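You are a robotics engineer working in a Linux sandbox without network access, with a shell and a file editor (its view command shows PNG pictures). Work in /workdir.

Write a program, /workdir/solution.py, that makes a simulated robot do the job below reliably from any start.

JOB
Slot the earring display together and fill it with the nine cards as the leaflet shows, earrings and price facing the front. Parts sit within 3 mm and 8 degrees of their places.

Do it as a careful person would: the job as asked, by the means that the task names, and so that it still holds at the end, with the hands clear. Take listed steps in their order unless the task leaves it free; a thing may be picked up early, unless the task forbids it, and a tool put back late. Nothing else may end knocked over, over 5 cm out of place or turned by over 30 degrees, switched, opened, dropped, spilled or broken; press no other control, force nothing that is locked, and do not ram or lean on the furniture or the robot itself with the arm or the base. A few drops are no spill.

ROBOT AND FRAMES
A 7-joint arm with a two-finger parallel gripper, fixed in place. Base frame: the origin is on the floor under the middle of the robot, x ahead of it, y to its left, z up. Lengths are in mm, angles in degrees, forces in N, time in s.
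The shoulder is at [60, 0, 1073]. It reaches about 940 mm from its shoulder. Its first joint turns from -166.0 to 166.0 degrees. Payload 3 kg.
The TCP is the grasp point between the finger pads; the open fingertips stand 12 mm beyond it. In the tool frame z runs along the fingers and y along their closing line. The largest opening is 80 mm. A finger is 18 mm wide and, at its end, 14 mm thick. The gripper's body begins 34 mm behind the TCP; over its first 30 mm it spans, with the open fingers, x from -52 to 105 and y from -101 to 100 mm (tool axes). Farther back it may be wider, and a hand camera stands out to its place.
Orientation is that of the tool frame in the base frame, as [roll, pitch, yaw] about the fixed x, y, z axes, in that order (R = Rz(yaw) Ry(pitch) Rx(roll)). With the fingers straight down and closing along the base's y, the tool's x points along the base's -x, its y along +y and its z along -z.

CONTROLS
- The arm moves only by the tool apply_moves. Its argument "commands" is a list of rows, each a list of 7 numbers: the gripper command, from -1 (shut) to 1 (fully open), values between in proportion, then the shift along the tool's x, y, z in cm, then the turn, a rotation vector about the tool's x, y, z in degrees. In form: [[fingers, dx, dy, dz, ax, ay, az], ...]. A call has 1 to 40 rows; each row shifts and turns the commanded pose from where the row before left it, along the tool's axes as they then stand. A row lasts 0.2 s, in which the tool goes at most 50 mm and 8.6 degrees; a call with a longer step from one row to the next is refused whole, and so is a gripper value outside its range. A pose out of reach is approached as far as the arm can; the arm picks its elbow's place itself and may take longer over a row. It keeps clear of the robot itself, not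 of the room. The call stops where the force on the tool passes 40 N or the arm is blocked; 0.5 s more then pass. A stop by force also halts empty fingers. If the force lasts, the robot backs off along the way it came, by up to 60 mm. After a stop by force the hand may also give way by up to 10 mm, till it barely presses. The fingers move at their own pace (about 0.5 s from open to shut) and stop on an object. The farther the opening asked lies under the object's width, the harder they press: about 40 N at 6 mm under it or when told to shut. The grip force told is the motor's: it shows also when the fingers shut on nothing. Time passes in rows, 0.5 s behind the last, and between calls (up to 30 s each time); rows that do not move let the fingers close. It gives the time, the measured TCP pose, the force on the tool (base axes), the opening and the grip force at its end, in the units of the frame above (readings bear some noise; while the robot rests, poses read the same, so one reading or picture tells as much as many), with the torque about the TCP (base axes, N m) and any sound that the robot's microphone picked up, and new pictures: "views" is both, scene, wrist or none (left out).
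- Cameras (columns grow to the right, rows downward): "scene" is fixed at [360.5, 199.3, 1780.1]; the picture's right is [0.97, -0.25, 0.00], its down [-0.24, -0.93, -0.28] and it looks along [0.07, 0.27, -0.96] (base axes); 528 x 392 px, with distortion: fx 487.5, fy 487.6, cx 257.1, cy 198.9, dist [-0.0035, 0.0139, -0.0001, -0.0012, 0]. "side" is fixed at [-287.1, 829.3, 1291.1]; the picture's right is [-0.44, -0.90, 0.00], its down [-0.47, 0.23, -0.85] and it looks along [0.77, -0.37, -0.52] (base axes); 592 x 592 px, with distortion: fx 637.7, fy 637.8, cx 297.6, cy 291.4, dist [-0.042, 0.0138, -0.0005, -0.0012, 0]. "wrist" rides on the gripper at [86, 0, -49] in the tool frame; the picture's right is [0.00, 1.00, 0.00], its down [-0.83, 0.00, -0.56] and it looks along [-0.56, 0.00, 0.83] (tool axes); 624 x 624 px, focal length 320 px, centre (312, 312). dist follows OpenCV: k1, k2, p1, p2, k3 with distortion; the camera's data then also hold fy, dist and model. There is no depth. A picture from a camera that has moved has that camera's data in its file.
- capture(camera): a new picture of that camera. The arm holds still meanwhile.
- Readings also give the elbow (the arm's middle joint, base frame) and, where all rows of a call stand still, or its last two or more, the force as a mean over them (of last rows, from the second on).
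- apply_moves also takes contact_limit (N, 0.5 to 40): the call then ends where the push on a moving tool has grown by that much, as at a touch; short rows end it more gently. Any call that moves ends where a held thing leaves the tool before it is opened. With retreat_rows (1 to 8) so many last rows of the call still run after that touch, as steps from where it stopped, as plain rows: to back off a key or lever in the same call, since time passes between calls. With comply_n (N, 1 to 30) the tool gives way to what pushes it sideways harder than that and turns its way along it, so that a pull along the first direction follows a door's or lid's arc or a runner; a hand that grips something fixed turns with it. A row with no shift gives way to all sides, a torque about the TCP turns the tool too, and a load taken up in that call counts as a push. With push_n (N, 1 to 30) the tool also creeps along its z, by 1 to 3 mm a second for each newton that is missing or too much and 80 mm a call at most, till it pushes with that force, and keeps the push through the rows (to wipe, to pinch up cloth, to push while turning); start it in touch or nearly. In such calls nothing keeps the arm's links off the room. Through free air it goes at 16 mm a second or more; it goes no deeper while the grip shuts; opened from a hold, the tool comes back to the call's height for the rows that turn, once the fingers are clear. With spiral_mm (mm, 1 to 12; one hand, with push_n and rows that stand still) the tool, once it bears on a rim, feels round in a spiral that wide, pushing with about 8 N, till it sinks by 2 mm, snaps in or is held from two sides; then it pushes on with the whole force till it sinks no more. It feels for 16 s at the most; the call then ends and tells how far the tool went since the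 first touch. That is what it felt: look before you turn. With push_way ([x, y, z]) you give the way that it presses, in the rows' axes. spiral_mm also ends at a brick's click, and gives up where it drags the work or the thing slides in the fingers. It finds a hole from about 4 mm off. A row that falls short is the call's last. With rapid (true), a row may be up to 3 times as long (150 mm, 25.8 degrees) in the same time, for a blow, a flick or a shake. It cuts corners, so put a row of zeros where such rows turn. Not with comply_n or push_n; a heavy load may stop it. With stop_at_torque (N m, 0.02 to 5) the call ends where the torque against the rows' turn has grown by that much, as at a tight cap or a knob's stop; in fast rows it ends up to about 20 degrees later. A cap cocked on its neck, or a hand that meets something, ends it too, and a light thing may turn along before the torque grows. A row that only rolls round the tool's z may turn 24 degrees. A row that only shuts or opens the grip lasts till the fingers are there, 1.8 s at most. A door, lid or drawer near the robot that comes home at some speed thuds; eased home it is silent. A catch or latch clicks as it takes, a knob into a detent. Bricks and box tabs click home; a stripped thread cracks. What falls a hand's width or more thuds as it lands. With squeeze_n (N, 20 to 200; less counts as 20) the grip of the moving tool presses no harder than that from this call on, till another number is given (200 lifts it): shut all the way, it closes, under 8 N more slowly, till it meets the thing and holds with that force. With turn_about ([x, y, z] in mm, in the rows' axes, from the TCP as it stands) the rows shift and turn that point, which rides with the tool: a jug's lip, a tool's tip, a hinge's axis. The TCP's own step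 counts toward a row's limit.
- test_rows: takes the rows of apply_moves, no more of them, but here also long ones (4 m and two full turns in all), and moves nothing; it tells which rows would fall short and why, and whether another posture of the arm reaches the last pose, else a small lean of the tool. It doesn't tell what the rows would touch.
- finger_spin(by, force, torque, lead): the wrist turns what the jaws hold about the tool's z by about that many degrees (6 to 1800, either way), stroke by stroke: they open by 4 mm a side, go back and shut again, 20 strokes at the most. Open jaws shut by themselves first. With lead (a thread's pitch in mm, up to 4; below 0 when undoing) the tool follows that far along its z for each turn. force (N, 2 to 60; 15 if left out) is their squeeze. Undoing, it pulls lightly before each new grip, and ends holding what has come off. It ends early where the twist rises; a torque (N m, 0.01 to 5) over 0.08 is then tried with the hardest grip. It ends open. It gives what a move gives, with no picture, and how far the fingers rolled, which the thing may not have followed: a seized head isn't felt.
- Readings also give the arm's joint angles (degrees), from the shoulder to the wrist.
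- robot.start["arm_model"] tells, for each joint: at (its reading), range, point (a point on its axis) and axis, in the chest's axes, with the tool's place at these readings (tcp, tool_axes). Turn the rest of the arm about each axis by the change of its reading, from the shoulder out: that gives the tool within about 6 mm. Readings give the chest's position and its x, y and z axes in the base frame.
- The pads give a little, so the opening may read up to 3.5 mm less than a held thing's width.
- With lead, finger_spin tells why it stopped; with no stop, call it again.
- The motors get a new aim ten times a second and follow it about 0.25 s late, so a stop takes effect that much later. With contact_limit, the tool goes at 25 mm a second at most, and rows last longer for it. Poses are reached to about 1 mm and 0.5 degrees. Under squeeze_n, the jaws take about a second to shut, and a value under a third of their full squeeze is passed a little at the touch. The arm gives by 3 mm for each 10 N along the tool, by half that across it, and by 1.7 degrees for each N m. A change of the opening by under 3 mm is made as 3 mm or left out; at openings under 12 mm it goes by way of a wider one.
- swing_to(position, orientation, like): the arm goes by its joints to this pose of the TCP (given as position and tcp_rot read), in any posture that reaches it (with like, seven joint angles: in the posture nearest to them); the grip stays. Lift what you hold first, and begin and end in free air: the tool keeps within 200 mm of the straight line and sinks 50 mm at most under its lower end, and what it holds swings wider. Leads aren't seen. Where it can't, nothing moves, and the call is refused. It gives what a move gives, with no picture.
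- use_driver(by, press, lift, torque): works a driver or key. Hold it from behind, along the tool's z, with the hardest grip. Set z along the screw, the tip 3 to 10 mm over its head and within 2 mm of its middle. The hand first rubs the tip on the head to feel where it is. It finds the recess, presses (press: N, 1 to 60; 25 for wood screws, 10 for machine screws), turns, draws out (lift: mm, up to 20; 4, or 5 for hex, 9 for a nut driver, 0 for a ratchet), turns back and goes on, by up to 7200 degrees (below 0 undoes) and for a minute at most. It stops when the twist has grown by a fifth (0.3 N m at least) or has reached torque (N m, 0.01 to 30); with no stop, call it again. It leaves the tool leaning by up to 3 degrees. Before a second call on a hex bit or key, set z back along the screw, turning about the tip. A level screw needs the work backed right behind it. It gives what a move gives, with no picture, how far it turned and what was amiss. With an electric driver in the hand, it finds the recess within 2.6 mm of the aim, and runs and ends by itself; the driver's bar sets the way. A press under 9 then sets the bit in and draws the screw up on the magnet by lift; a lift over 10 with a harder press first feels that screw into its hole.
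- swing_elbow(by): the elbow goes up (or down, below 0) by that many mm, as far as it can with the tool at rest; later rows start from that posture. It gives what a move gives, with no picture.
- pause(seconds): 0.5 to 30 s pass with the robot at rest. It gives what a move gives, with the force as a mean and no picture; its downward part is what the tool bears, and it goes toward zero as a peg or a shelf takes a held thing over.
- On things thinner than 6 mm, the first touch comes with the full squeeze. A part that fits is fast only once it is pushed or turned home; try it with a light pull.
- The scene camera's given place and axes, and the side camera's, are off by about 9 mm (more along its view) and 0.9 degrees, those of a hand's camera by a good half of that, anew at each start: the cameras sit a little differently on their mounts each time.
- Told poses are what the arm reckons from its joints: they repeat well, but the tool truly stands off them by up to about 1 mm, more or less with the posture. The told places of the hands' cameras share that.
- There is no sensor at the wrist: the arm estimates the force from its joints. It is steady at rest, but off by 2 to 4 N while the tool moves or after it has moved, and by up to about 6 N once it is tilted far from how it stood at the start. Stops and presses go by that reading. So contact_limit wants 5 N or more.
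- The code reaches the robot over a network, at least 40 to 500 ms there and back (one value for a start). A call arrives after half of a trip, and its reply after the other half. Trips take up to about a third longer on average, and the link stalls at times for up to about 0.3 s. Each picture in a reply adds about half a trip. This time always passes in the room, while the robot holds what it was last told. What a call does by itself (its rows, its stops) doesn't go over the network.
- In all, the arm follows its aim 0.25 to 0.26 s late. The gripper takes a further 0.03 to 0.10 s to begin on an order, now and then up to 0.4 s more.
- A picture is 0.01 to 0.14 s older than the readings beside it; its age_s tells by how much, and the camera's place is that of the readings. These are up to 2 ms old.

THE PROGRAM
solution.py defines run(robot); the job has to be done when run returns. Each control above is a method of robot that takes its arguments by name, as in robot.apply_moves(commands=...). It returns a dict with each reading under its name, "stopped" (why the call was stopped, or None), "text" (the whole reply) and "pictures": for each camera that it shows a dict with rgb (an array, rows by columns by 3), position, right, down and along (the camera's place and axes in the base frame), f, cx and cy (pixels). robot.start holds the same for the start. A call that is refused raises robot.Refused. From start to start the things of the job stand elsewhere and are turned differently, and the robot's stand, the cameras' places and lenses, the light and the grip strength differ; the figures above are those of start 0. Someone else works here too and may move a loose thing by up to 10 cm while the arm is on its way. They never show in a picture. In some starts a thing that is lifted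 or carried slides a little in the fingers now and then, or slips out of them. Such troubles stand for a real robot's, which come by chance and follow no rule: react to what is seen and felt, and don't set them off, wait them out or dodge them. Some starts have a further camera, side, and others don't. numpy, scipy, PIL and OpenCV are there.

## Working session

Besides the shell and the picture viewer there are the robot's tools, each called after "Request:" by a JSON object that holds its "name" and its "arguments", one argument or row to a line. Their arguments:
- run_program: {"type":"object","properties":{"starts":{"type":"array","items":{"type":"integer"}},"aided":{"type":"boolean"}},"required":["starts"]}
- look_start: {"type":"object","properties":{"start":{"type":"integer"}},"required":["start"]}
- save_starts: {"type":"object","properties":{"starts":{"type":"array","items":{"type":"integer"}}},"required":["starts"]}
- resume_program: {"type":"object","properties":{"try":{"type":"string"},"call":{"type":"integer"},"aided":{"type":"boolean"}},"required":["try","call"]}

Start 0 reads:
t: 0.0
position: [403.6, 269.2, 1025.9]
tcp_rot: [180.0, 0.0, 180.0]
wrist_force: [0.0, 0.0, 0.0]
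ft_torque: [0.0, 0.0, 0.0]
finger_gap: 80.0
grasp_force: 0.0
joint angles: [37.8, -15.9, 0.3, 143.1, 0.1, 52.8, 38.0]
elbow: [54.1, -3.9, 1400.0]
chest position: [-0.1, 0.3, 1072.9]
chest axes: [[1.0, 0.0, 0.0], [0.0, 1.0, 0.0], [0.0, 0.0, 1.0]]
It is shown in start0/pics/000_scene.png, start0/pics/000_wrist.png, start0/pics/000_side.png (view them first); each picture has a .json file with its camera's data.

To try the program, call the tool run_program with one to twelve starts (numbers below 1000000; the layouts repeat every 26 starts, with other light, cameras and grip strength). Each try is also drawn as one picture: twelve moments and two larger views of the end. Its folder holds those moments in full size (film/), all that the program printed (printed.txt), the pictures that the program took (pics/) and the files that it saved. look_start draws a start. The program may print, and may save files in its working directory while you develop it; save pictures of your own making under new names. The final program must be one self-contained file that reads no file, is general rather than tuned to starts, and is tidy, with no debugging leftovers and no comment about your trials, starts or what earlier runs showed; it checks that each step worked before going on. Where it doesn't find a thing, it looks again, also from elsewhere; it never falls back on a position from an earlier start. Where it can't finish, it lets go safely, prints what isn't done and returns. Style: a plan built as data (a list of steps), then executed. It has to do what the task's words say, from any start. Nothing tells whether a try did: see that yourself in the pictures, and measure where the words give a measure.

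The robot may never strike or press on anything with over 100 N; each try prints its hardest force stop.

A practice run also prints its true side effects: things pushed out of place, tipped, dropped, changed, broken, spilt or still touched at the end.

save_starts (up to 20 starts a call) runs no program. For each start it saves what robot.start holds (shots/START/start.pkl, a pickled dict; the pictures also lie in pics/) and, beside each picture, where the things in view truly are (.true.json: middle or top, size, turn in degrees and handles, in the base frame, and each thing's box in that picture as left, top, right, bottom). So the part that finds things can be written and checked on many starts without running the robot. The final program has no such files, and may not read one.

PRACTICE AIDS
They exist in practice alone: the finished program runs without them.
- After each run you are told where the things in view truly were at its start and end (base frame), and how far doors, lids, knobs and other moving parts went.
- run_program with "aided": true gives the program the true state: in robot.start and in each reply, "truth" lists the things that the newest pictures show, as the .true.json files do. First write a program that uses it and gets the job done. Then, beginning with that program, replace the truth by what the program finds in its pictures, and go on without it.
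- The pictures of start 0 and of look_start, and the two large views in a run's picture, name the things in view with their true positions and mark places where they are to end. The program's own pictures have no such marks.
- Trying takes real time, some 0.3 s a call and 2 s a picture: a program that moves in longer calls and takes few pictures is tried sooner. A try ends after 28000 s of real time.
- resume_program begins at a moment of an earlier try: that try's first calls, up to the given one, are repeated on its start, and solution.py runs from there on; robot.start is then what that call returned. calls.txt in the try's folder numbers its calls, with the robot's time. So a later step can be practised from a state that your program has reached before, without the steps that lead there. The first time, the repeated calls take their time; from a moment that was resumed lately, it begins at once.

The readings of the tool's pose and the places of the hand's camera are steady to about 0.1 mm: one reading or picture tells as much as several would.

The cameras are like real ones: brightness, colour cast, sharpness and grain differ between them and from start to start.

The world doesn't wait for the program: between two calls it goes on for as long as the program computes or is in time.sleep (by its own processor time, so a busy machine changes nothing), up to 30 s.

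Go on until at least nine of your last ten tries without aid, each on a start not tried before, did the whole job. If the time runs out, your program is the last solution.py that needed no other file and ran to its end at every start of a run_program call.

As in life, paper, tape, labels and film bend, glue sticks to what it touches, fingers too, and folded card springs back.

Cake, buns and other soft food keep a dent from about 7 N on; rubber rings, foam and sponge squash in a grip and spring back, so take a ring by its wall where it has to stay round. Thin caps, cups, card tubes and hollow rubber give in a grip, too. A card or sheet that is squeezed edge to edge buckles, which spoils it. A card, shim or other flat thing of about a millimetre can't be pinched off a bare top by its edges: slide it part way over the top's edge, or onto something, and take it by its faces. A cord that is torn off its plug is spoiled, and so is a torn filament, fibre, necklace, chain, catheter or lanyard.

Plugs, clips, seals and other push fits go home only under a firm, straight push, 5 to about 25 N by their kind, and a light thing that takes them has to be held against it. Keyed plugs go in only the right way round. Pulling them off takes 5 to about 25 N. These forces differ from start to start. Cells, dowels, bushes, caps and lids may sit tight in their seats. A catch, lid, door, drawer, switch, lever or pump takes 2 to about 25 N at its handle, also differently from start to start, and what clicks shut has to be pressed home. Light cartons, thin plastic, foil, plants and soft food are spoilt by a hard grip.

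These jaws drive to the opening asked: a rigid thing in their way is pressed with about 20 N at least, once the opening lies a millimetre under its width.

```bash
cd /workdir; ls -laR . | head -50; cat start0/pics/*.json; nproc; python3 -c "import cv2, numpy, scipy; print(cv2.__version__, numpy.__version__, scipy.__version__)"
```

```text
.:
total 16
drwxr-xr-x  4 agent agent 4096 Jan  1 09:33 .
drwxr-xr-x 22 root  root  4096 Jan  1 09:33 ..
drwxr-xr-x  2 agent agent 4096 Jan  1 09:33 pics
drwxr-xr-x  3 agent agent 4096 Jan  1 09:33 start0

./pics:
total 8
drwxr-xr-x 2 agent agent 4096 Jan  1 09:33 .
drwxr-xr-x 4 agent agent 4096 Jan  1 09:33 ..

./start0:
total 12
drwxr-xr-x 3 agent agent 4096 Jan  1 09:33 .
drwxr-xr-x 4 agent agent 4096 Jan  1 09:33 ..
drwxr-xr-x 2 agent agent 4096 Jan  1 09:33 pics

./start0/pics:
total 1668
drwxr-xr-x 2 agent agent   4096 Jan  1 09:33 .
drwxr-xr-x 3 agent agent   4096 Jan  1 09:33 ..
-rw-r--r-- 1 agent agent    275 Jan  1  1970 000_scene.json
-rw-r--r-- 1 agent agent 401380 Jan  1  1970 000_scene.png
-rw-r--r-- 1 agent agent    276 Jan  1  1970 000_side.json
-rw-r--r-- 1 agent agent 629367 Jan  1  1970 000_side.png
-rw-r--r-- 1 agent agent    195 Jan  1  1970 000_wrist.json
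-rw-r--r-- 1 agent agent 652037 Jan  1  1970 000_wrist.png
{"position": [360.5, 199.3, 1780.1], "right": [0.9676, -0.2524, 0.0], "down": [-0.2422, -0.9285, -0.2814], "along": [0.071, 0.2723, -0.9596], "f": 487.5, "cx": 257.1, "cy": 198.9, "fy": 487.6, "dist": [-0.0035, 0.0139, -0.0001, -0.0012, 0], "model": "radial", "age_s": 0.079}{"position": [-287.1, 829.3, 1291.1], "right": [-0.4357, -0.9001, 0.0], "down": [-0.467, 0.2261, -0.8549], "along": [0.7695, -0.3725, -0.5188], "f": 637.7, "cx": 297.6, "cy": 291.4, "fy": 637.8, "dist": [-0.042, 0.0138, -0.0005, -0.0012, 0], "model": "radial", "age_s": 0.079}{"position": [317.1, 269.7, 1074.3], "right": [-0.0001, 1.0, -0.0007], "down": [0.8263, 0.0004, 0.5633], "along": [0.5633, -0.0005, -0.8263], "f": 319.8, "cx": 312.0, "cy": 312.0, "age_s": 0.036}2
4.12.0 2.3.5 1.16.1
```

View /workdir/start0/pics/000_scene.png

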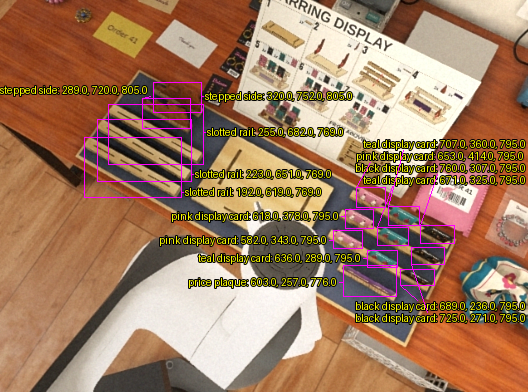

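View /workdir/start0/pics/000_wrist.png

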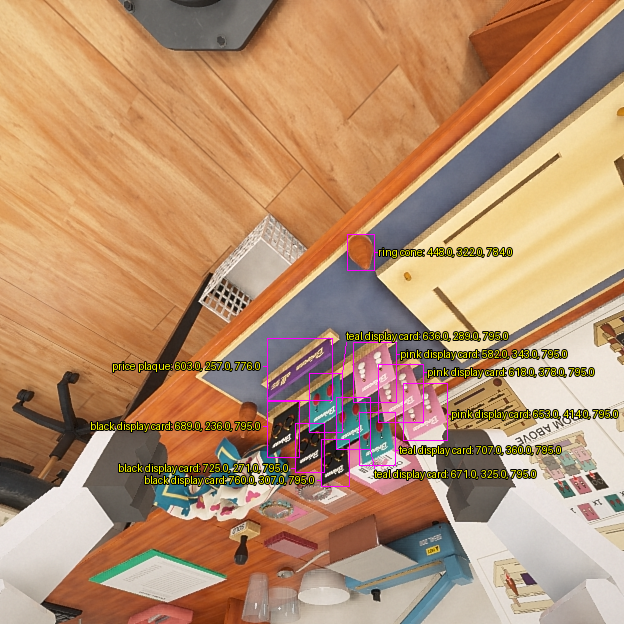

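View /workdir/start0/pics/000_side.png

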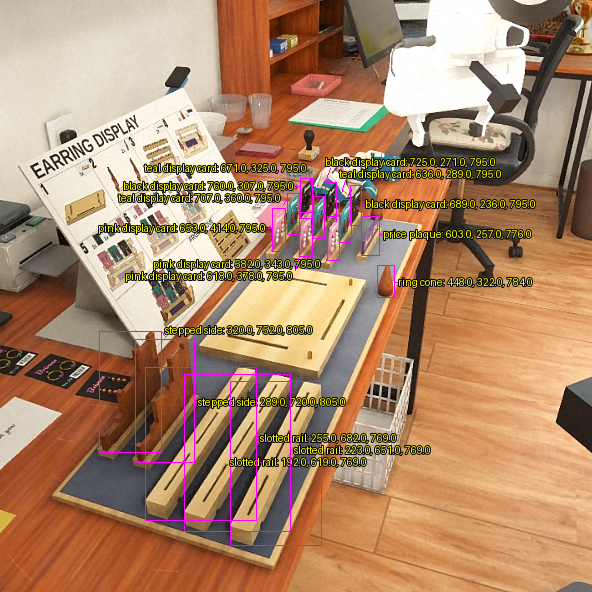

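Request:
{"name": "save_starts", "arguments": {
  "starts": [0,1,2,3,4,5,6,7,8,9,10,11,12]
}}

```text
shots/0: start.pkl, pics/000_scene.true.json, pics/000_wrist.true.json, pics/000_side.true.json
shots/1: start.pkl, pics/000_scene.true.json, pics/000_wrist.true.json, pics/000_side.true.json
shots/2: start.pkl, pics/000_scene.true.json, pics/000_wrist.true.json, pics/000_side.true.json
shots/3: start.pkl, pics/000_scene.true.json, pics/000_wrist.true.json, pics/000_side.true.json
shots/4: start.pkl, pics/000_scene.true.json, pics/000_wrist.true.json, pics/000_side.true.json
shots/5: start.pkl, pics/000_scene.true.json, pics/000_wrist.true.json, pics/000_side.true.json
shots/6: start.pkl, pics/000_scene.true.json, pics/000_wrist.true.json, pics/000_side.true.json
shots/7: start.pkl, pics/000_scene.true.json, pics/000_wrist.true.json, pics/000_side.true.json
shots/8: start.pkl, pics/000_scene.true.json, pics/000_wrist.true.json, pics/000_side.true.json
shots/9: start.pkl, pics/000_scene.true.json, pics/000_wrist.true.json, pics/000_side.true.json
shots/10: start.pkl, pics/000_scene.true.json, pics/000_wrist.true.json, pics/000_side.true.json
shots/11: start.pkl, pics/000_scene.true.json, pics/000_wrist.true.json, pics/000_side.true.json
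shots/12: start.pkl, pics/000_scene.true.json, pics/000_wrist.true.json, pics/000_side.true.json
```

```bash
cd /workdir; ls shots shots/0 shots/0/pics; cat shots/0/pics/*scene.true.json
```

```text
shots:
0
1
10
11
12
2
3
4
5
6
7
8
9

shots/0:
pics
start.pkl

shots/0/pics:
000_scene.json
000_scene.png
000_scene.true.json
000_side.json
000_side.png
000_side.true.json
000_wrist.json
000_wrist.png
000_wrist.true.json
{"time_s": 0.0, "things": [{"name": "stepped side", "centre": [289.0, 720.0, 805.0], "size": [6.0, 120.0, 92.0], "yaw": -135.0, "tilt": 0, "foot_top_z": [759.0, 851.0], "box": [142, 98, 190, 128]}, {"name": "stepped side", "centre": [320.0, 752.0, 805.0], "size": [6.0, 120.0, 92.0], "yaw": -135.0, "tilt": 0, "foot_top_z": [759.0, 851.0], "box": [153, 82, 201, 112]}, {"name": "slotted rail", "centre": [192.0, 619.0, 769.0], "size": [230.0, 22.0, 20.0], "yaw": -44.0, "tilt": 0, "foot_top_z": [759.0, 779.0], "box": [84, 137, 181, 197]}, {"name": "pink display card", "centre": [582.0, 343.0, 795.0], "size": [52.0, 5.0, 72.0], "yaw": -45.0, "tilt": 3, "foot_top_z": [759.0, 831.0], "box": [333, 230, 362, 248]}, {"name": "teal display card", "centre": [636.0, 289.0, 795.0], "size": [52.0, 5.0, 72.0], "yaw": -45.0, "tilt": 3, "foot_top_z": [759.0, 831.0], "box": [367, 250, 397, 267]}, {"name": "black display card", "centre": [689.0, 236.0, 795.0], "size": [52.0, 5.0, 72.0], "yaw": -45.0, "tilt": 3, "foot_top_z": [759.0, 831.0], "box": [400, 269, 434, 285]}, {"name": "slotted rail", "centre": [223.0, 651.0, 769.0], "size": [230.0, 22.0, 20.0], "yaw": -46.0, "tilt": 0, "foot_top_z": [759.0, 779.0], "box": [97, 119, 191, 181]}, {"name": "teal display card", "centre": [671.0, 325.0, 795.0], "size": [52.0, 5.0, 72.0], "yaw": -45.0, "tilt": 3, "foot_top_z": [759.0, 831.0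], "box": [377, 227, 408, 245]}, {"name": "black display card", "centre": [725.0, 271.0, 795.0], "size": [52.0, 5.0, 72.0], "yaw": -45.0, "tilt": 3, "foot_top_z": [759.0, 831.0], "box": [411, 247, 444, 264]}, {"name": "pink display card", "centre": [618.0, 378.0, 795.0], "size": [52.0, 5.0, 72.0], "yaw": -45.0, "tilt": 3, "foot_top_z": [759.0, 831.0], "box": [345, 209, 373, 228]}, {"name": "slotted rail", "centre": [255.0, 682.0, 769.0], "size": [230.0, 22.0, 20.0], "yaw": -45.0, "tilt": 0, "foot_top_z": [759.0, 779.0], "box": [108, 104, 203, 164]}, {"name": "black display card", "centre": [760.0, 307.0, 795.0], "size": [52.0, 5.0, 72.0], "yaw": -45.0, "tilt": 3, "foot_top_z": [759.0, 831.0], "box": [420, 225, 454, 243]}, {"name": "pink display card", "centre": [653.0, 414.0, 795.0], "size": [52.0, 5.0, 72.0], "yaw": -45.0, "tilt": 3, "foot_top_z": [759.0, 831.0], "box": [356, 187, 385, 207]}, {"name": "teal display card", "centre": [707.0, 360.0, 795.0], "size": [52.0, 5.0, 72.0], "yaw": -45.0, "tilt": 3, "foot_top_z": [759.0, 831.0], "box": [388, 206, 419, 225]}, {"name": "price plaque", "centre": [603.0, 257.0, 776.0], "size": [110.0, 4.0, 34.0], "yaw": -45.0, "tilt": 0, "foot_top_z": [759.0, 793.0], "box": [343, 265, 396, 296]}, {"name": "ring cone", "centre": [448.0, 322.0, 784.0], "size": [25.0, 25.0, 50.0], "yaw": 126.0, "tilt": 0, "foot_top_z": [759.0, 809.0]}]}
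```

Request:
{"name": "save_starts", "arguments": {
  "starts": [13,14,15,16,17,18,19,20,21,22,23,24,25]
}}

```text
shots/13: start.pkl, pics/000_scene.true.json, pics/000_wrist.true.json, pics/000_side.true.json
shots/14: start.pkl, pics/000_scene.true.json, pics/000_wrist.true.json, pics/000_side.true.json
shots/15: start.pkl, pics/000_scene.true.json, pics/000_wrist.true.json, pics/000_side.true.json
shots/16: start.pkl, pics/000_scene.true.json, pics/000_wrist.true.json, pics/000_side.true.json
shots/17: start.pkl, pics/000_scene.true.json, pics/000_wrist.true.json, pics/000_side.true.json
shots/18: start.pkl, pics/000_scene.true.json, pics/000_wrist.true.json, pics/000_side.true.json
shots/19: start.pkl, pics/000_scene.true.json, pics/000_wrist.true.json, pics/000_side.true.json
shots/20: start.pkl, pics/000_scene.true.json, pics/000_wrist.true.json, pics/000_side.true.json
shots/21: start.pkl, pics/000_scene.true.json, pics/000_wrist.true.json, pics/000_side.true.json
shots/22: start.pkl, pics/000_scene.true.json, pics/000_wrist.true.json, pics/000_side.true.json
shots/23: start.pkl, pics/000_scene.true.json, pics/000_wrist.true.json, pics/000_side.true.json
shots/24: start.pkl, pics/000_scene.true.json, pics/000_wrist.true.json, pics/000_side.true.json
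shots/25: start.pkl, pics/000_scene.true.json, pics/000_wrist.true.json, pics/000_side.true.json
```

```bash
cd /workdir; python3 -c "
import pickle, json, numpy as np
s=pickle.load(open('shots/0/start.pkl','rb'))
for k,v in s.items():
    if k=='pictures':
        for c,p in v.items(): print(c,{a:(b.shape if hasattr(b,'shape') else b) for a,b in p.items()})
    else: print(k,v)
"
python3 -c "
from PIL import Image
ims=[Image.open(f'/workdir/shots/{i}/pics/000_scene.png') for i in range(12)]
print([im.size for im in ims])
W=max(im.size[0] for im in ims);H=max(im.size[1] for im in ims)
M=Image.new('RGB',(W*3,H*4))
for i,im in enumerate(ims): M.paste(im,((i%3)*W,(i//3)*H))
M.save('/workdir/m1.png')
"
```

```text
stopped None
text t: 0.0
position: [403.6, 269.2, 1025.9]
tcp_rot: [180.0, 0.0, 180.0]
wrist_force: [0.0, 0.0, 0.0]
ft_torque: [0.0, 0.0, 0.0]
finger_gap: 80.0
grasp_force: 0.0
joint angles: [37.8, -15.9, 0.3, 143.1, 0.1, 52.8, 38.0]
elbow: [54.1, -3.9, 1400.0]
chest position: [-0.1, 0.3, 1072.9]
chest axes: [[1.0, 0.0, 0.0], [0.0, 1.0, 0.0], [0.0, 0.0, 1.0]]
t 0.0
position [403.6, 269.2, 1025.9]
tcp_rot [180.0, 0.0, 180.0]
wrist_force [0.0, 0.0, 0.0]
ft_torque [0.0, 0.0, 0.0]
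finger_gap 80.0
grasp_force 0.0
joint angles [37.8, -15.9, 0.3, 143.1, 0.1, 52.8, 38.0]
elbow [54.1, -3.9, 1400.0]
chest position [-0.1, 0.3, 1072.9]
chest axes [[1.0, 0.0, 0.0], [0.0, 1.0, 0.0], [0.0, 0.0, 1.0]]
scene {'position': (3,), 'right': (3,), 'down': (3,), 'along': (3,), 'f': 487.5, 'cx': 257.1, 'cy': 198.9, 'fy': 487.6, 'dist': (5,), 'model': 'radial', 'age_s': 0.079, 'rgb': (392, 528, 3)}
wrist {'position': (3,), 'right': (3,), 'down': (3,), 'along': (3,), 'f': 319.8, 'cx': 312.0, 'cy': 312.0, 'age_s': 0.036, 'rgb': (624, 624, 3)}
side {'position': (3,), 'right': (3,), 'down': (3,), 'along': (3,), 'f': 637.7, 'cx': 297.6, 'cy': 291.4, 'fy': 637.8, 'dist': (5,), 'model': 'radial', 'age_s': 0.079, 'rgb': (592, 592, 3)}
arm_model {'at': [37.8, -15.88, 0.27, 143.1, 0.1, 52.79, 37.98], 'range': [[-164.0, 164.0], [-99.0, 99.0], [-164.0, 164.0], [6.0, 174.0], [-164.0, 164.0], [-33.0, 179.0], [-209.0, 119.0]], 'point': [[60.0, 0.0, 0.0], [60.0, 0.0, 0.0], [-8.3, -53.0, 303.9], [54.2, -4.0, 326.5], [334.3, 215.1, 159.9], [334.3, 215.1, 159.9], [403.6, 269.3, 52.9]], 'axis': [[0.0, 0.0, 1.0], [-0.6129, 0.7901, 0.0], [-0.2161, -0.1677, 0.9619], [-0.6166, 0.7873, -0.0013], [0.6274, 0.4903, -0.605], [-0.6157, 0.788, 0.0001], [-0.0003, -0.0001, -1.0]], 'slides': [False, False, False, False, False, False, False], 'tcp': [403.6, 269.2, -47.1], 'tool_axes': [[-1.0, -0.0004, 0.0003], [-0.0004, 1.0, -0.0001], [-0.0003, -0.0001, -1.0]]}
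[(528, 392), (528, 392), (528, 392), (528, 392), (528, 392), (528, 392), (528, 392), (528, 392), (528, 392), (528, 392), (528, 392), (528, 392)]
```

View /workdir/m1.png

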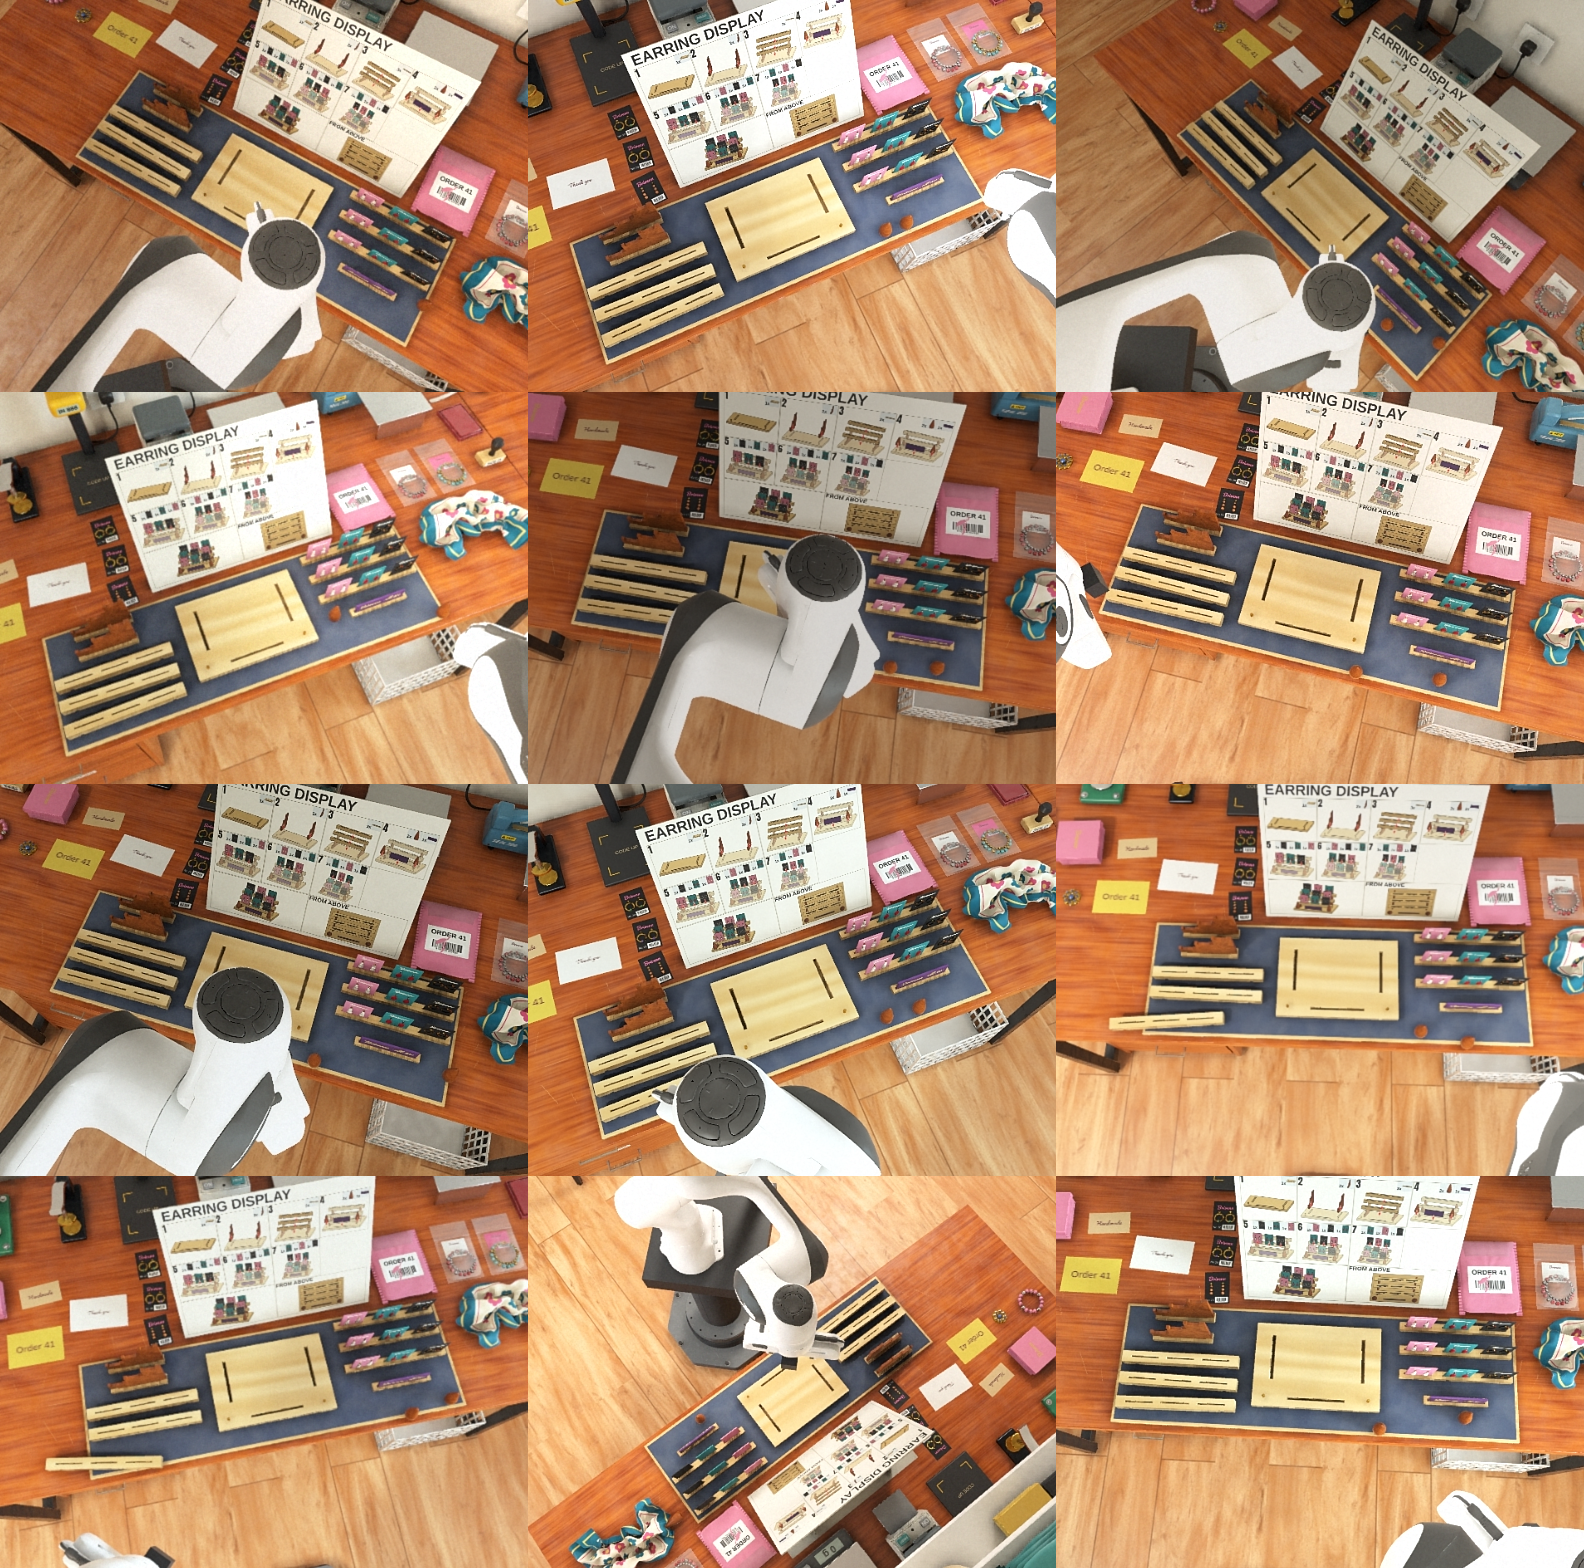

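```bash
cd /workdir; python3 -c "
from PIL import Image
ims=[Image.open(f'/workdir/shots/{i}/pics/000_scene.png') for i in range(12,26)]
W=max(im.size[0] for im in ims);H=max(im.size[1] for im in ims)
M=Image.new('RGB',(W*3,H*5))
for i,im in enumerate(ims): M.paste(im,((i%3)*W,(i//3)*H))
M.save('/workdir/m2.png')
"
cat > tr.py <<'E'
import json,glob,pickle,numpy as np
def truth(i):
    out=[]
    for f in sorted(glob.glob(f'/workdir/shots/{i}/pics/*.true.json')):
        for t in json.load(open(f))['things']:
            if not any(o['name']==t['name'] and o['centre']==t['centre'] for o in out): out.append(t)
    return out
if __name__=='__main__':
  for i in range(26):
    T=truth(i); s=pickle.load(open(f'shots/{i}/start.pkl','rb'))
    pl=[t for t in T if 'plaque' in t['name']][0]
    a=np.radians(pl['yaw']); R=np.array([[np.cos(a),np.sin(a)],[-np.sin(a),np.cos(a)]])
    o=np.array(pl['centre'][:2])
    print(i,'plq',pl['centre'],pl['yaw'],'tcp',s['position'],s['tcp_rot'],'chest',s['chest position'],list(s['pictures']), 'robot in mat',np.round(R@(-o)))
    L=[]
    for t in T:
        if 'card' in t['name'] or 'plaque' in t['name']: continue
        p=R@(np.array(t['centre'][:2])-o)
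        L.append(f"{t['name'].split()[-1]}({p[0]:.0f},{p[1]:.0f},{(t['yaw']-pl['yaw']+180)%360-180:.0f})")
    print('    ',' '.join(sorted(L)))
E
python3 tr.py
```

```text
0 plq [603.0, 257.0, 776.0] -45.0 tcp [403.6, 269.2, 1025.9] [180.0, 0.0, 180.0] chest [-0.1, 0.3, 1072.9] ['scene', 'wrist', 'side'] robot in mat [-245. -608.]
     cone(-156,-64,171) rail(-547,-35,1) rail(-547,10,-1) rail(-547,54,0) side(-549,105,-90) side(-550,150,-90)
1 plq [568.0, 292.0, 776.0] -45.0 tcp [467.7, 127.1, 1014.8] [179.9, -0.1, 179.9] chest [0.1, -0.1, 1072.9] ['scene', 'wrist', 'side'] robot in mat [-195. -608.]
     cone(-50,-56,-175) rail(-547,-35,1) rail(-547,10,-1) rail(-547,55,0) side(-550,105,-90) side(-550,150,-90)
2 plq [603.0, 257.0, 776.0] -45.0 tcp [455.5, 189.1, 1003.9] [-180.0, 0.1, -180.0] chest [0.0, 0.1, 1073.0] ['scene', 'wrist', 'side'] robot in mat [-245. -608.]
     cone(8,-38,-111) rail(-547,-35,1) rail(-547,10,-1) rail(-547,54,0) side(-549,105,-90) side(-550,150,-90)
3 plq [639.0, 292.0, 776.0] -45.0 tcp [435.8, 88.0, 1061.5] [-180.0, 0.0, -180.0] chest [-0.0, -0.1, 1073.0] ['scene', 'wrist', 'side'] robot in mat [-245. -658.]
     cone(-98,7,-51) rail(-547,-35,1) rail(-547,10,-1) rail(-547,55,0) side(-550,105,-90) side(-550,150,-90)
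4 plq [674.0, 186.0, 776.0] -45.0 tcp [458.9, 275.8, 1037.4] [-180.0, -0.1, 179.9] chest [-0.0, -0.1, 1073.0] ['scene', 'wrist', 'side'] robot in mat [-345. -608.]
     cone(-53,-62,-147) rail(-547,-35,1) rail(-547,10,-1) rail(-547,55,0) side(-550,105,-90) side(-550,150,-90)
5 plq [709.0, 151.0, 776.0] -45.0 tcp [215.9, 461.7, 1039.4] [-180.0, 0.0, 180.0] chest [-0.1, -0.0, 1072.9] ['scene', 'wrist', 'side'] robot in mat [-395. -608.]
     cone(-156,-69,73) rail(-547,-35,1) rail(-547,10,-1) rail(-547,54,0) side(-550,105,-90) side(-550,150,-90)
6 plq [709.0, 221.0, 776.0] -45.0 tcp [419.5, 233.1, 1074.9] [-180.0, 0.0, -180.0] chest [0.0, 0.1, 1072.9] ['scene', 'wrist', 'side'] robot in mat [-345. -658.]
     cone(-128,-62,-99) rail(-547,-35,1) rail(-547,10,-1) rail(-547,55,0) side(-550,150,-90) side(-551,105,-90)
7 plq [568.0, 292.0, 776.0] -45.0 tcp [112.6, 442.6, 1065.0] [180.0, 0.0, 180.0] chest [-0.2, 0.1, 1072.8] ['scene', 'wrist', 'side'] robot in mat [-195. -608.]
     cone(-99,-49,-41) rail(-547,-35,1) rail(-547,10,-1) rail(-547,55,0) side(-550,105,-90) side(-550,150,-90)
8 plq [639.0, 221.0, 776.0] -45.0 tcp [511.6, -13.9, 1041.1] [-180.0, 0.0, -180.0] chest [-0.1, 0.0, 1073.0] ['scene', 'wrist', 'side'] robot in mat [-296. -608.]
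     cone(-104,-53,67) rail(-547,10,-1) rail(-547,55,0) rail(-622,-49,5) side(-550,105,-90) side(-550,150,-90)
9 plq [603.0, 257.0, 776.0] -45.0 tcp [35.7, 427.0, 1068.8] [-179.9, 0.1, -180.0] chest [0.0, 0.1, 1073.0] ['scene', 'wrist', 'side'] robot in mat [-245. -608.]
     cone(1,-72,49) rail(-547,10,-1) rail(-547,54,0) rail(-639,-50,170) side(-550,105,-90) side(-550,150,-90)
10 plq [603.0, 115.0, 776.0] -45.0 tcp [416.4, 338.9, 1064.8] [179.9, 0.1, -180.0] chest [0.1, 0.1, 1073.0] ['scene', 'wrist', 'side'] robot in mat [-345. -508.]
     cone(170,132,-84) rail(-547,-35,1) rail(-547,10,-1) rail(-547,55,0) side(-550,105,-90) side(-550,150,-90)
11 plq [745.0, 186.0, 776.0] -45.0 tcp [525.7, 17.0, 1069.1] [180.0, 0.0, -180.0] chest [-0.0, -0.0, 1073.0] ['scene', 'wrist', 'side'] robot in mat [-395. -658.]
     cone(17,-33,-140) rail(-547,-35,1) rail(-547,10,-1) rail(-547,55,0) side(-550,105,-90) side(-550,150,-90)
12 plq [709.0, 221.0, 776.0] -45.0 tcp [88.8, 431.4, 1089.2] [179.9, -0.1, 180.0] chest [0.0, -0.1, 1072.9] ['scene', 'wrist', 'side'] robot in mat [-345. -658.]
     cone(-39,-33,-81) rail(-547,-35,1) rail(-547,10,-1) rail(-547,55,0) side(-550,150,-90) side(-551,105,-90)
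13 plq [568.0, 292.0, 776.0] -45.0 tcp [208.2, 405.9, 1061.1] [-180.0, 0.0, -180.0] chest [-0.2, -0.1, 1073.0] ['scene', 'wrist', 'side'] robot in mat [-195. -608.]
     cone(13,-61,175) rail(-547,-35,1) rail(-547,10,-1) rail(-547,55,0) side(-550,105,-90) side(-550,150,-90)
14 plq [709.0, 151.0, 776.0] -45.0 tcp [437.4, 212.6, 1019.9] [-180.0, 0.0, -180.0] chest [-0.0, 0.1, 1073.0] ['scene', 'wrist', 'side'] robot in mat [-395. -608.]
     cone(-114,-40,165) rail(-547,-35,1) rail(-547,10,-1) rail(-547,54,0) side(-550,105,-90) side(-550,150,-90)
15 plq [674.0, 257.0, 776.0] -45.0 tcp [392.2, 121.3, 1074.6] [-180.0, 0.0, -180.0] chest [0.2, -0.0, 1073.0] ['scene', 'wrist', 'side'] robot in mat [-295. -658.]
     cone(-88,-71,121) rail(-547,-35,1) rail(-547,10,-1) rail(-602,64,174) side(-550,105,-90) side(-550,150,-90)
16 plq [568.0, 221.0, 776.0] -45.0 tcp [422.2, 48.5, 1013.3] [180.0, 0.0, -180.0] chest [0.0, -0.0, 1073.1] ['scene', 'wrist', 'side'] robot in mat [-245. -558.]
     cone(110,-56,74) rail(-547,10,-1) rail(-547,55,0) rail(-563,-51,-177) side(-550,150,-90) side(-551,105,-90)
17 plq [603.0, 186.0, 776.0] -45.0 tcp [251.2, 432.0, 1043.7] [-180.0, 0.0, -180.0] chest [-0.1, -0.2, 1073.0] ['scene', 'wrist', 'side'] robot in mat [-295. -558.]
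     cone(-229,-61,26) rail(-547,-35,1) rail(-547,10,-1) rail(-547,55,0) side(-550,105,-90) side(-550,150,-90)
18 plq [603.0, 257.0, 776.0] -45.0 tcp [394.0, 115.2, 1078.3] [180.0, 0.0, -180.0] chest [-0.0, -0.1, 1072.9] ['scene', 'wrist', 'side'] robot in mat [-245. -608.]
     cone(177,66,-31) rail(-547,-35,1) rail(-547,10,-1) rail(-547,54,0) side(-549,105,-90) side(-550,150,-90)
19 plq [674.0, 115.0, 776.0] -45.0 tcp [219.4, 306.4, 1037.3] [-180.0, 0.0, -179.9] chest [-0.0, -0.1, 1073.1] ['scene', 'wrist', 'side'] robot in mat [-395. -558.]
     cone(9,-60,107) rail(-547,-35,1) rail(-547,10,-1) rail(-547,55,0) side(-550,105,-90) side(-550,150,-90)
20 plq [639.0, 221.0, 776.0] -45.0 tcp [355.0, 432.2, 1020.9] [-179.9, 0.0, -180.0] chest [0.0, 0.1, 1073.1] ['scene', 'wrist', 'side'] robot in mat [-296. -608.]
     cone(-87,-40,-66) rail(-547,-35,1) rail(-547,10,-1) rail(-595,60,6) side(-550,105,-90) side(-550,150,-90)
21 plq [709.0, 221.0, 776.0] -45.0 tcp [512.1, 76.4, 1096.4] [180.0, 0.0, 180.0] chest [0.0, 0.1, 1072.9] ['scene', 'wrist', 'side'] robot in mat [-345. -658.]
     cone(-77,-43,34) rail(-547,-35,1) rail(-547,11,-1) rail(-547,55,0) side(-549,105,-90) side(-550,150,-90)
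22 plq [658.0, -245.0, 776.0] -90.0 tcp [415.2, -250.8, 1002.7] [180.0, 0.0, -180.0] chest [0.1, -0.1, 1072.9] ['scene', 'wrist', 'side'] robot in mat [-245. -658.]
     cone(140,166,-41) rail(-547,-35,1) rail(-547,10,-1) rail(-547,55,0) side(-550,105,-90) side(-550,150,-90)
23 plq [709.0, 151.0, 776.0] -45.0 tcp [182.9, 389.8, 1035.9] [180.0, 0.1, -179.9] chest [-0.0, 0.0, 1073.1] ['scene', 'wrist', 'side'] robot in mat [-395. -608.]
     cone(180,72,118) rail(-547,10,-1) rail(-547,54,0) rail(-642,-38,1) side(-550,105,-90) side(-550,150,-90)
24 plq [639.0, 151.0, 776.0] -45.0 tcp [382.9, 408.3, 1000.8] [180.0, 0.0, -180.0] chest [0.1, -0.1, 1072.9] ['scene', 'wrist', 'side'] robot in mat [-345. -559.]
     cone(90,-74,91) rail(-547,-35,1) rail(-547,54,0) rail(-547,9,-1) side(-550,105,-90) side(-550,150,-90)
25 plq [568.0, 221.0, 776.0] -45.0 tcp [349.9, 336.5, 1066.7] [-180.0, 0.0, 180.0] chest [0.1, -0.0, 1073.0] ['scene', 'wrist', 'side'] robot in mat [-245. -558.]
     cone(37,-38,101) rail(-547,10,-1) rail(-547,55,0) rail(-573,-44,-7) side(-550,105,-90) side(-550,150,-90)
```

View /workdir/m2.png

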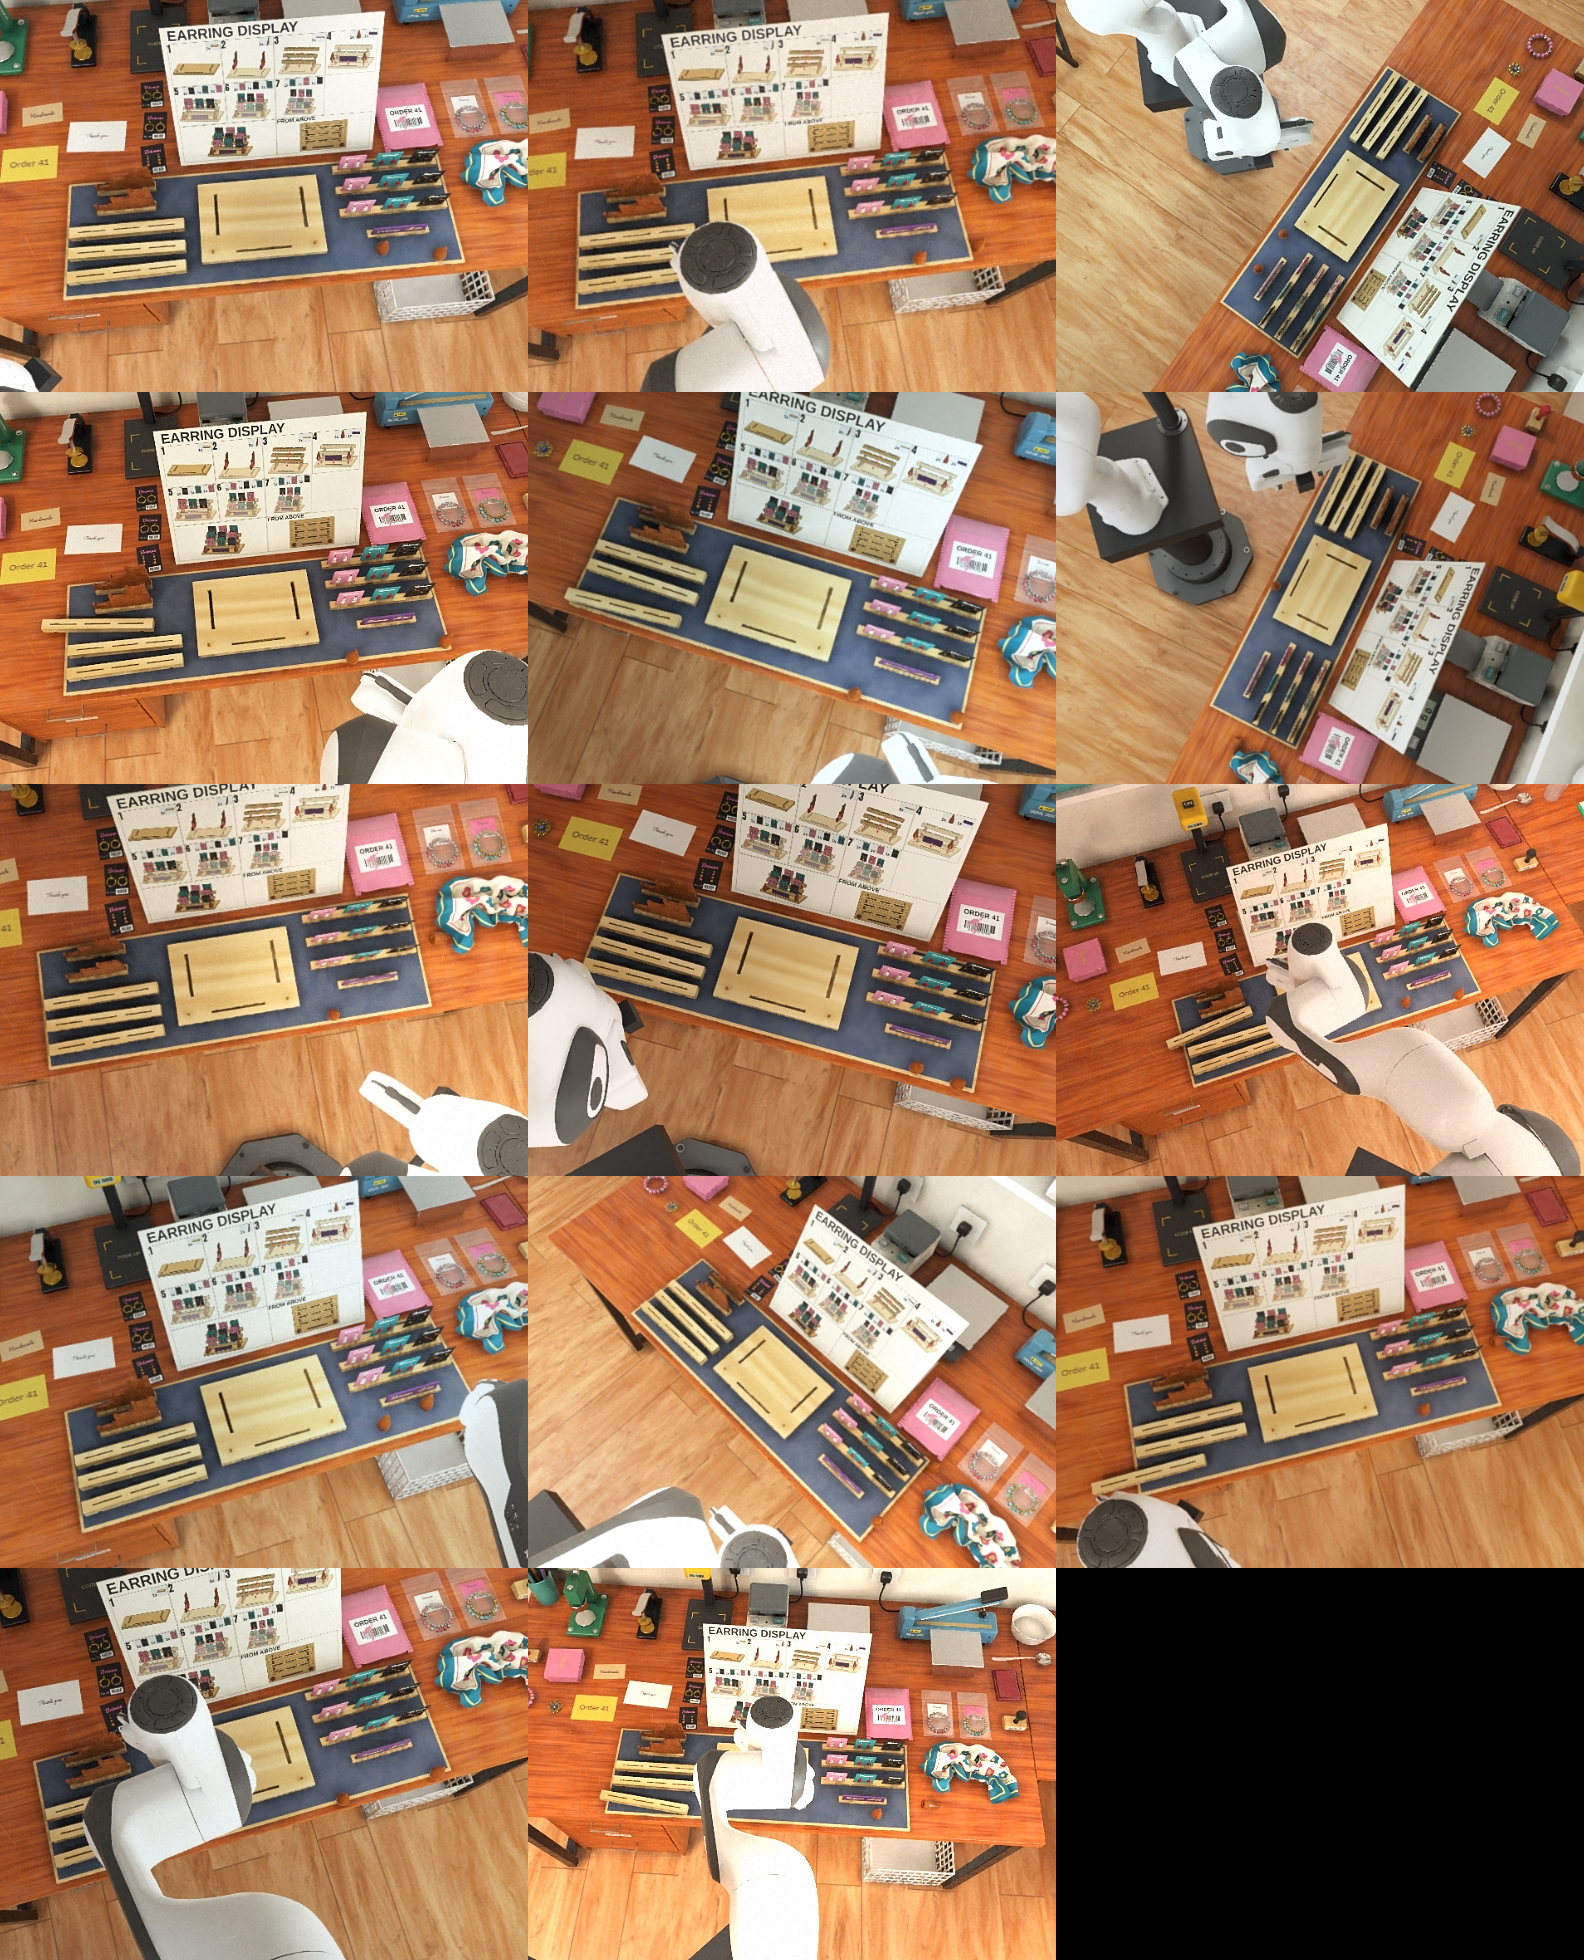

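```bash
cd /workdir; mkdir -p dev; cat > dev/base0.py <<'E'
import numpy as np, pickle, os
from scipy.spatial.transform import Rotation as Rot

def pose_of(r):
    return np.array(r['position'],float), Rot.from_euler('xyz', r['tcp_rot'], degrees=True).as_matrix()
def rz(a): return Rot.from_euler('z',a,degrees=True).as_matrix()
DOWN=np.diag([-1.,1.,-1.])
class Arm:
    def __init__(s,robot):
        s.robot=robot; s.last=robot.start; s.p,s.R=pose_of(s.last); s.g=1.0; s.n=0
    def rows(s,p,R,step=45,turn=8):
        rv=Rot.from_matrix(s.R.T@R).as_rotvec(degrees=True)
        n=int(max(1,np.ceil(np.linalg.norm(p-s.p)/step),np.ceil(np.linalg.norm(rv)/turn)))
        out=[];Rc=s.R
        for i in range(n):
            d=Rc.T@(p-s.p)/n/10
            out.append([s.g,*d,*(rv/n)])
            Rc=Rc@Rot.from_rotvec(rv/n,degrees=True).as_matrix()
        return [[float(x) for x in r] for r in out]
    def go(s,p,R,**k):
        p=np.array(p,float)
        rows=s.rows(p,R,k.pop('step',45))
        s.last=s.robot.apply_moves(commands=rows,**k)
        s.p,s.R=p,R
        pm,Rm=pose_of(s.last)
        print('go',np.round(p,1),'err',np.round(pm-p,2),np.round(Rot.from_matrix(Rm@R.T).as_rotvec(degrees=True),2),s.last['stopped'],s.last['wrist_force'],s.last['joint angles'])
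        return s.last
    def snap(s,name):
        r=s.robot.capture(camera='wrist')
        pickle.dump(r,open(f'{name}.pkl','wb'))
        return r
E
cat dev/base0.py > solution.py; cat >> solution.py <<'E'
def run(robot):
    print(os.getcwd())
    a=Arm(robot)
    M=rz(-45); o=np.array([603,257,759.])
    def W(u,v,z): return o+M@np.array([u,v,z],float)
    def ori(yaw=0,pitch=0): return rz(45+yaw)@DOWN@Rot.from_euler('y',pitch,degrees=True).as_matrix()
    def look(name,cam,yaw=0,pitch=0):
        R=ori(yaw,pitch); p=W(*cam)-R@np.array([86,0,-49.])
        a.go(p,R); r=a.snap(name); return r
    r=look('l0',(-260,-60,330)); print(r['text']); print(r.keys())
    look('l1',(-260,60,330),0,-20)
    look('l2',(-360,130,300),0,-20)
    look('l3',(-160,130,300),0,-20)
    look('l4',(-260,-60,200))
    look('l5',(-260,60,220),0,30)
    look('l6',(-547,-60,220))
    look('l7',(-547,20,190))
    look('l8',(-547,60,220),0,30)
    look('l9',(-547,-60,300))
    look('l10',(0,-60,300))
    look('l11',(0,-60,200))
    look('l12',(0,70,230),0,30)
E
```

```text
(no output)
```

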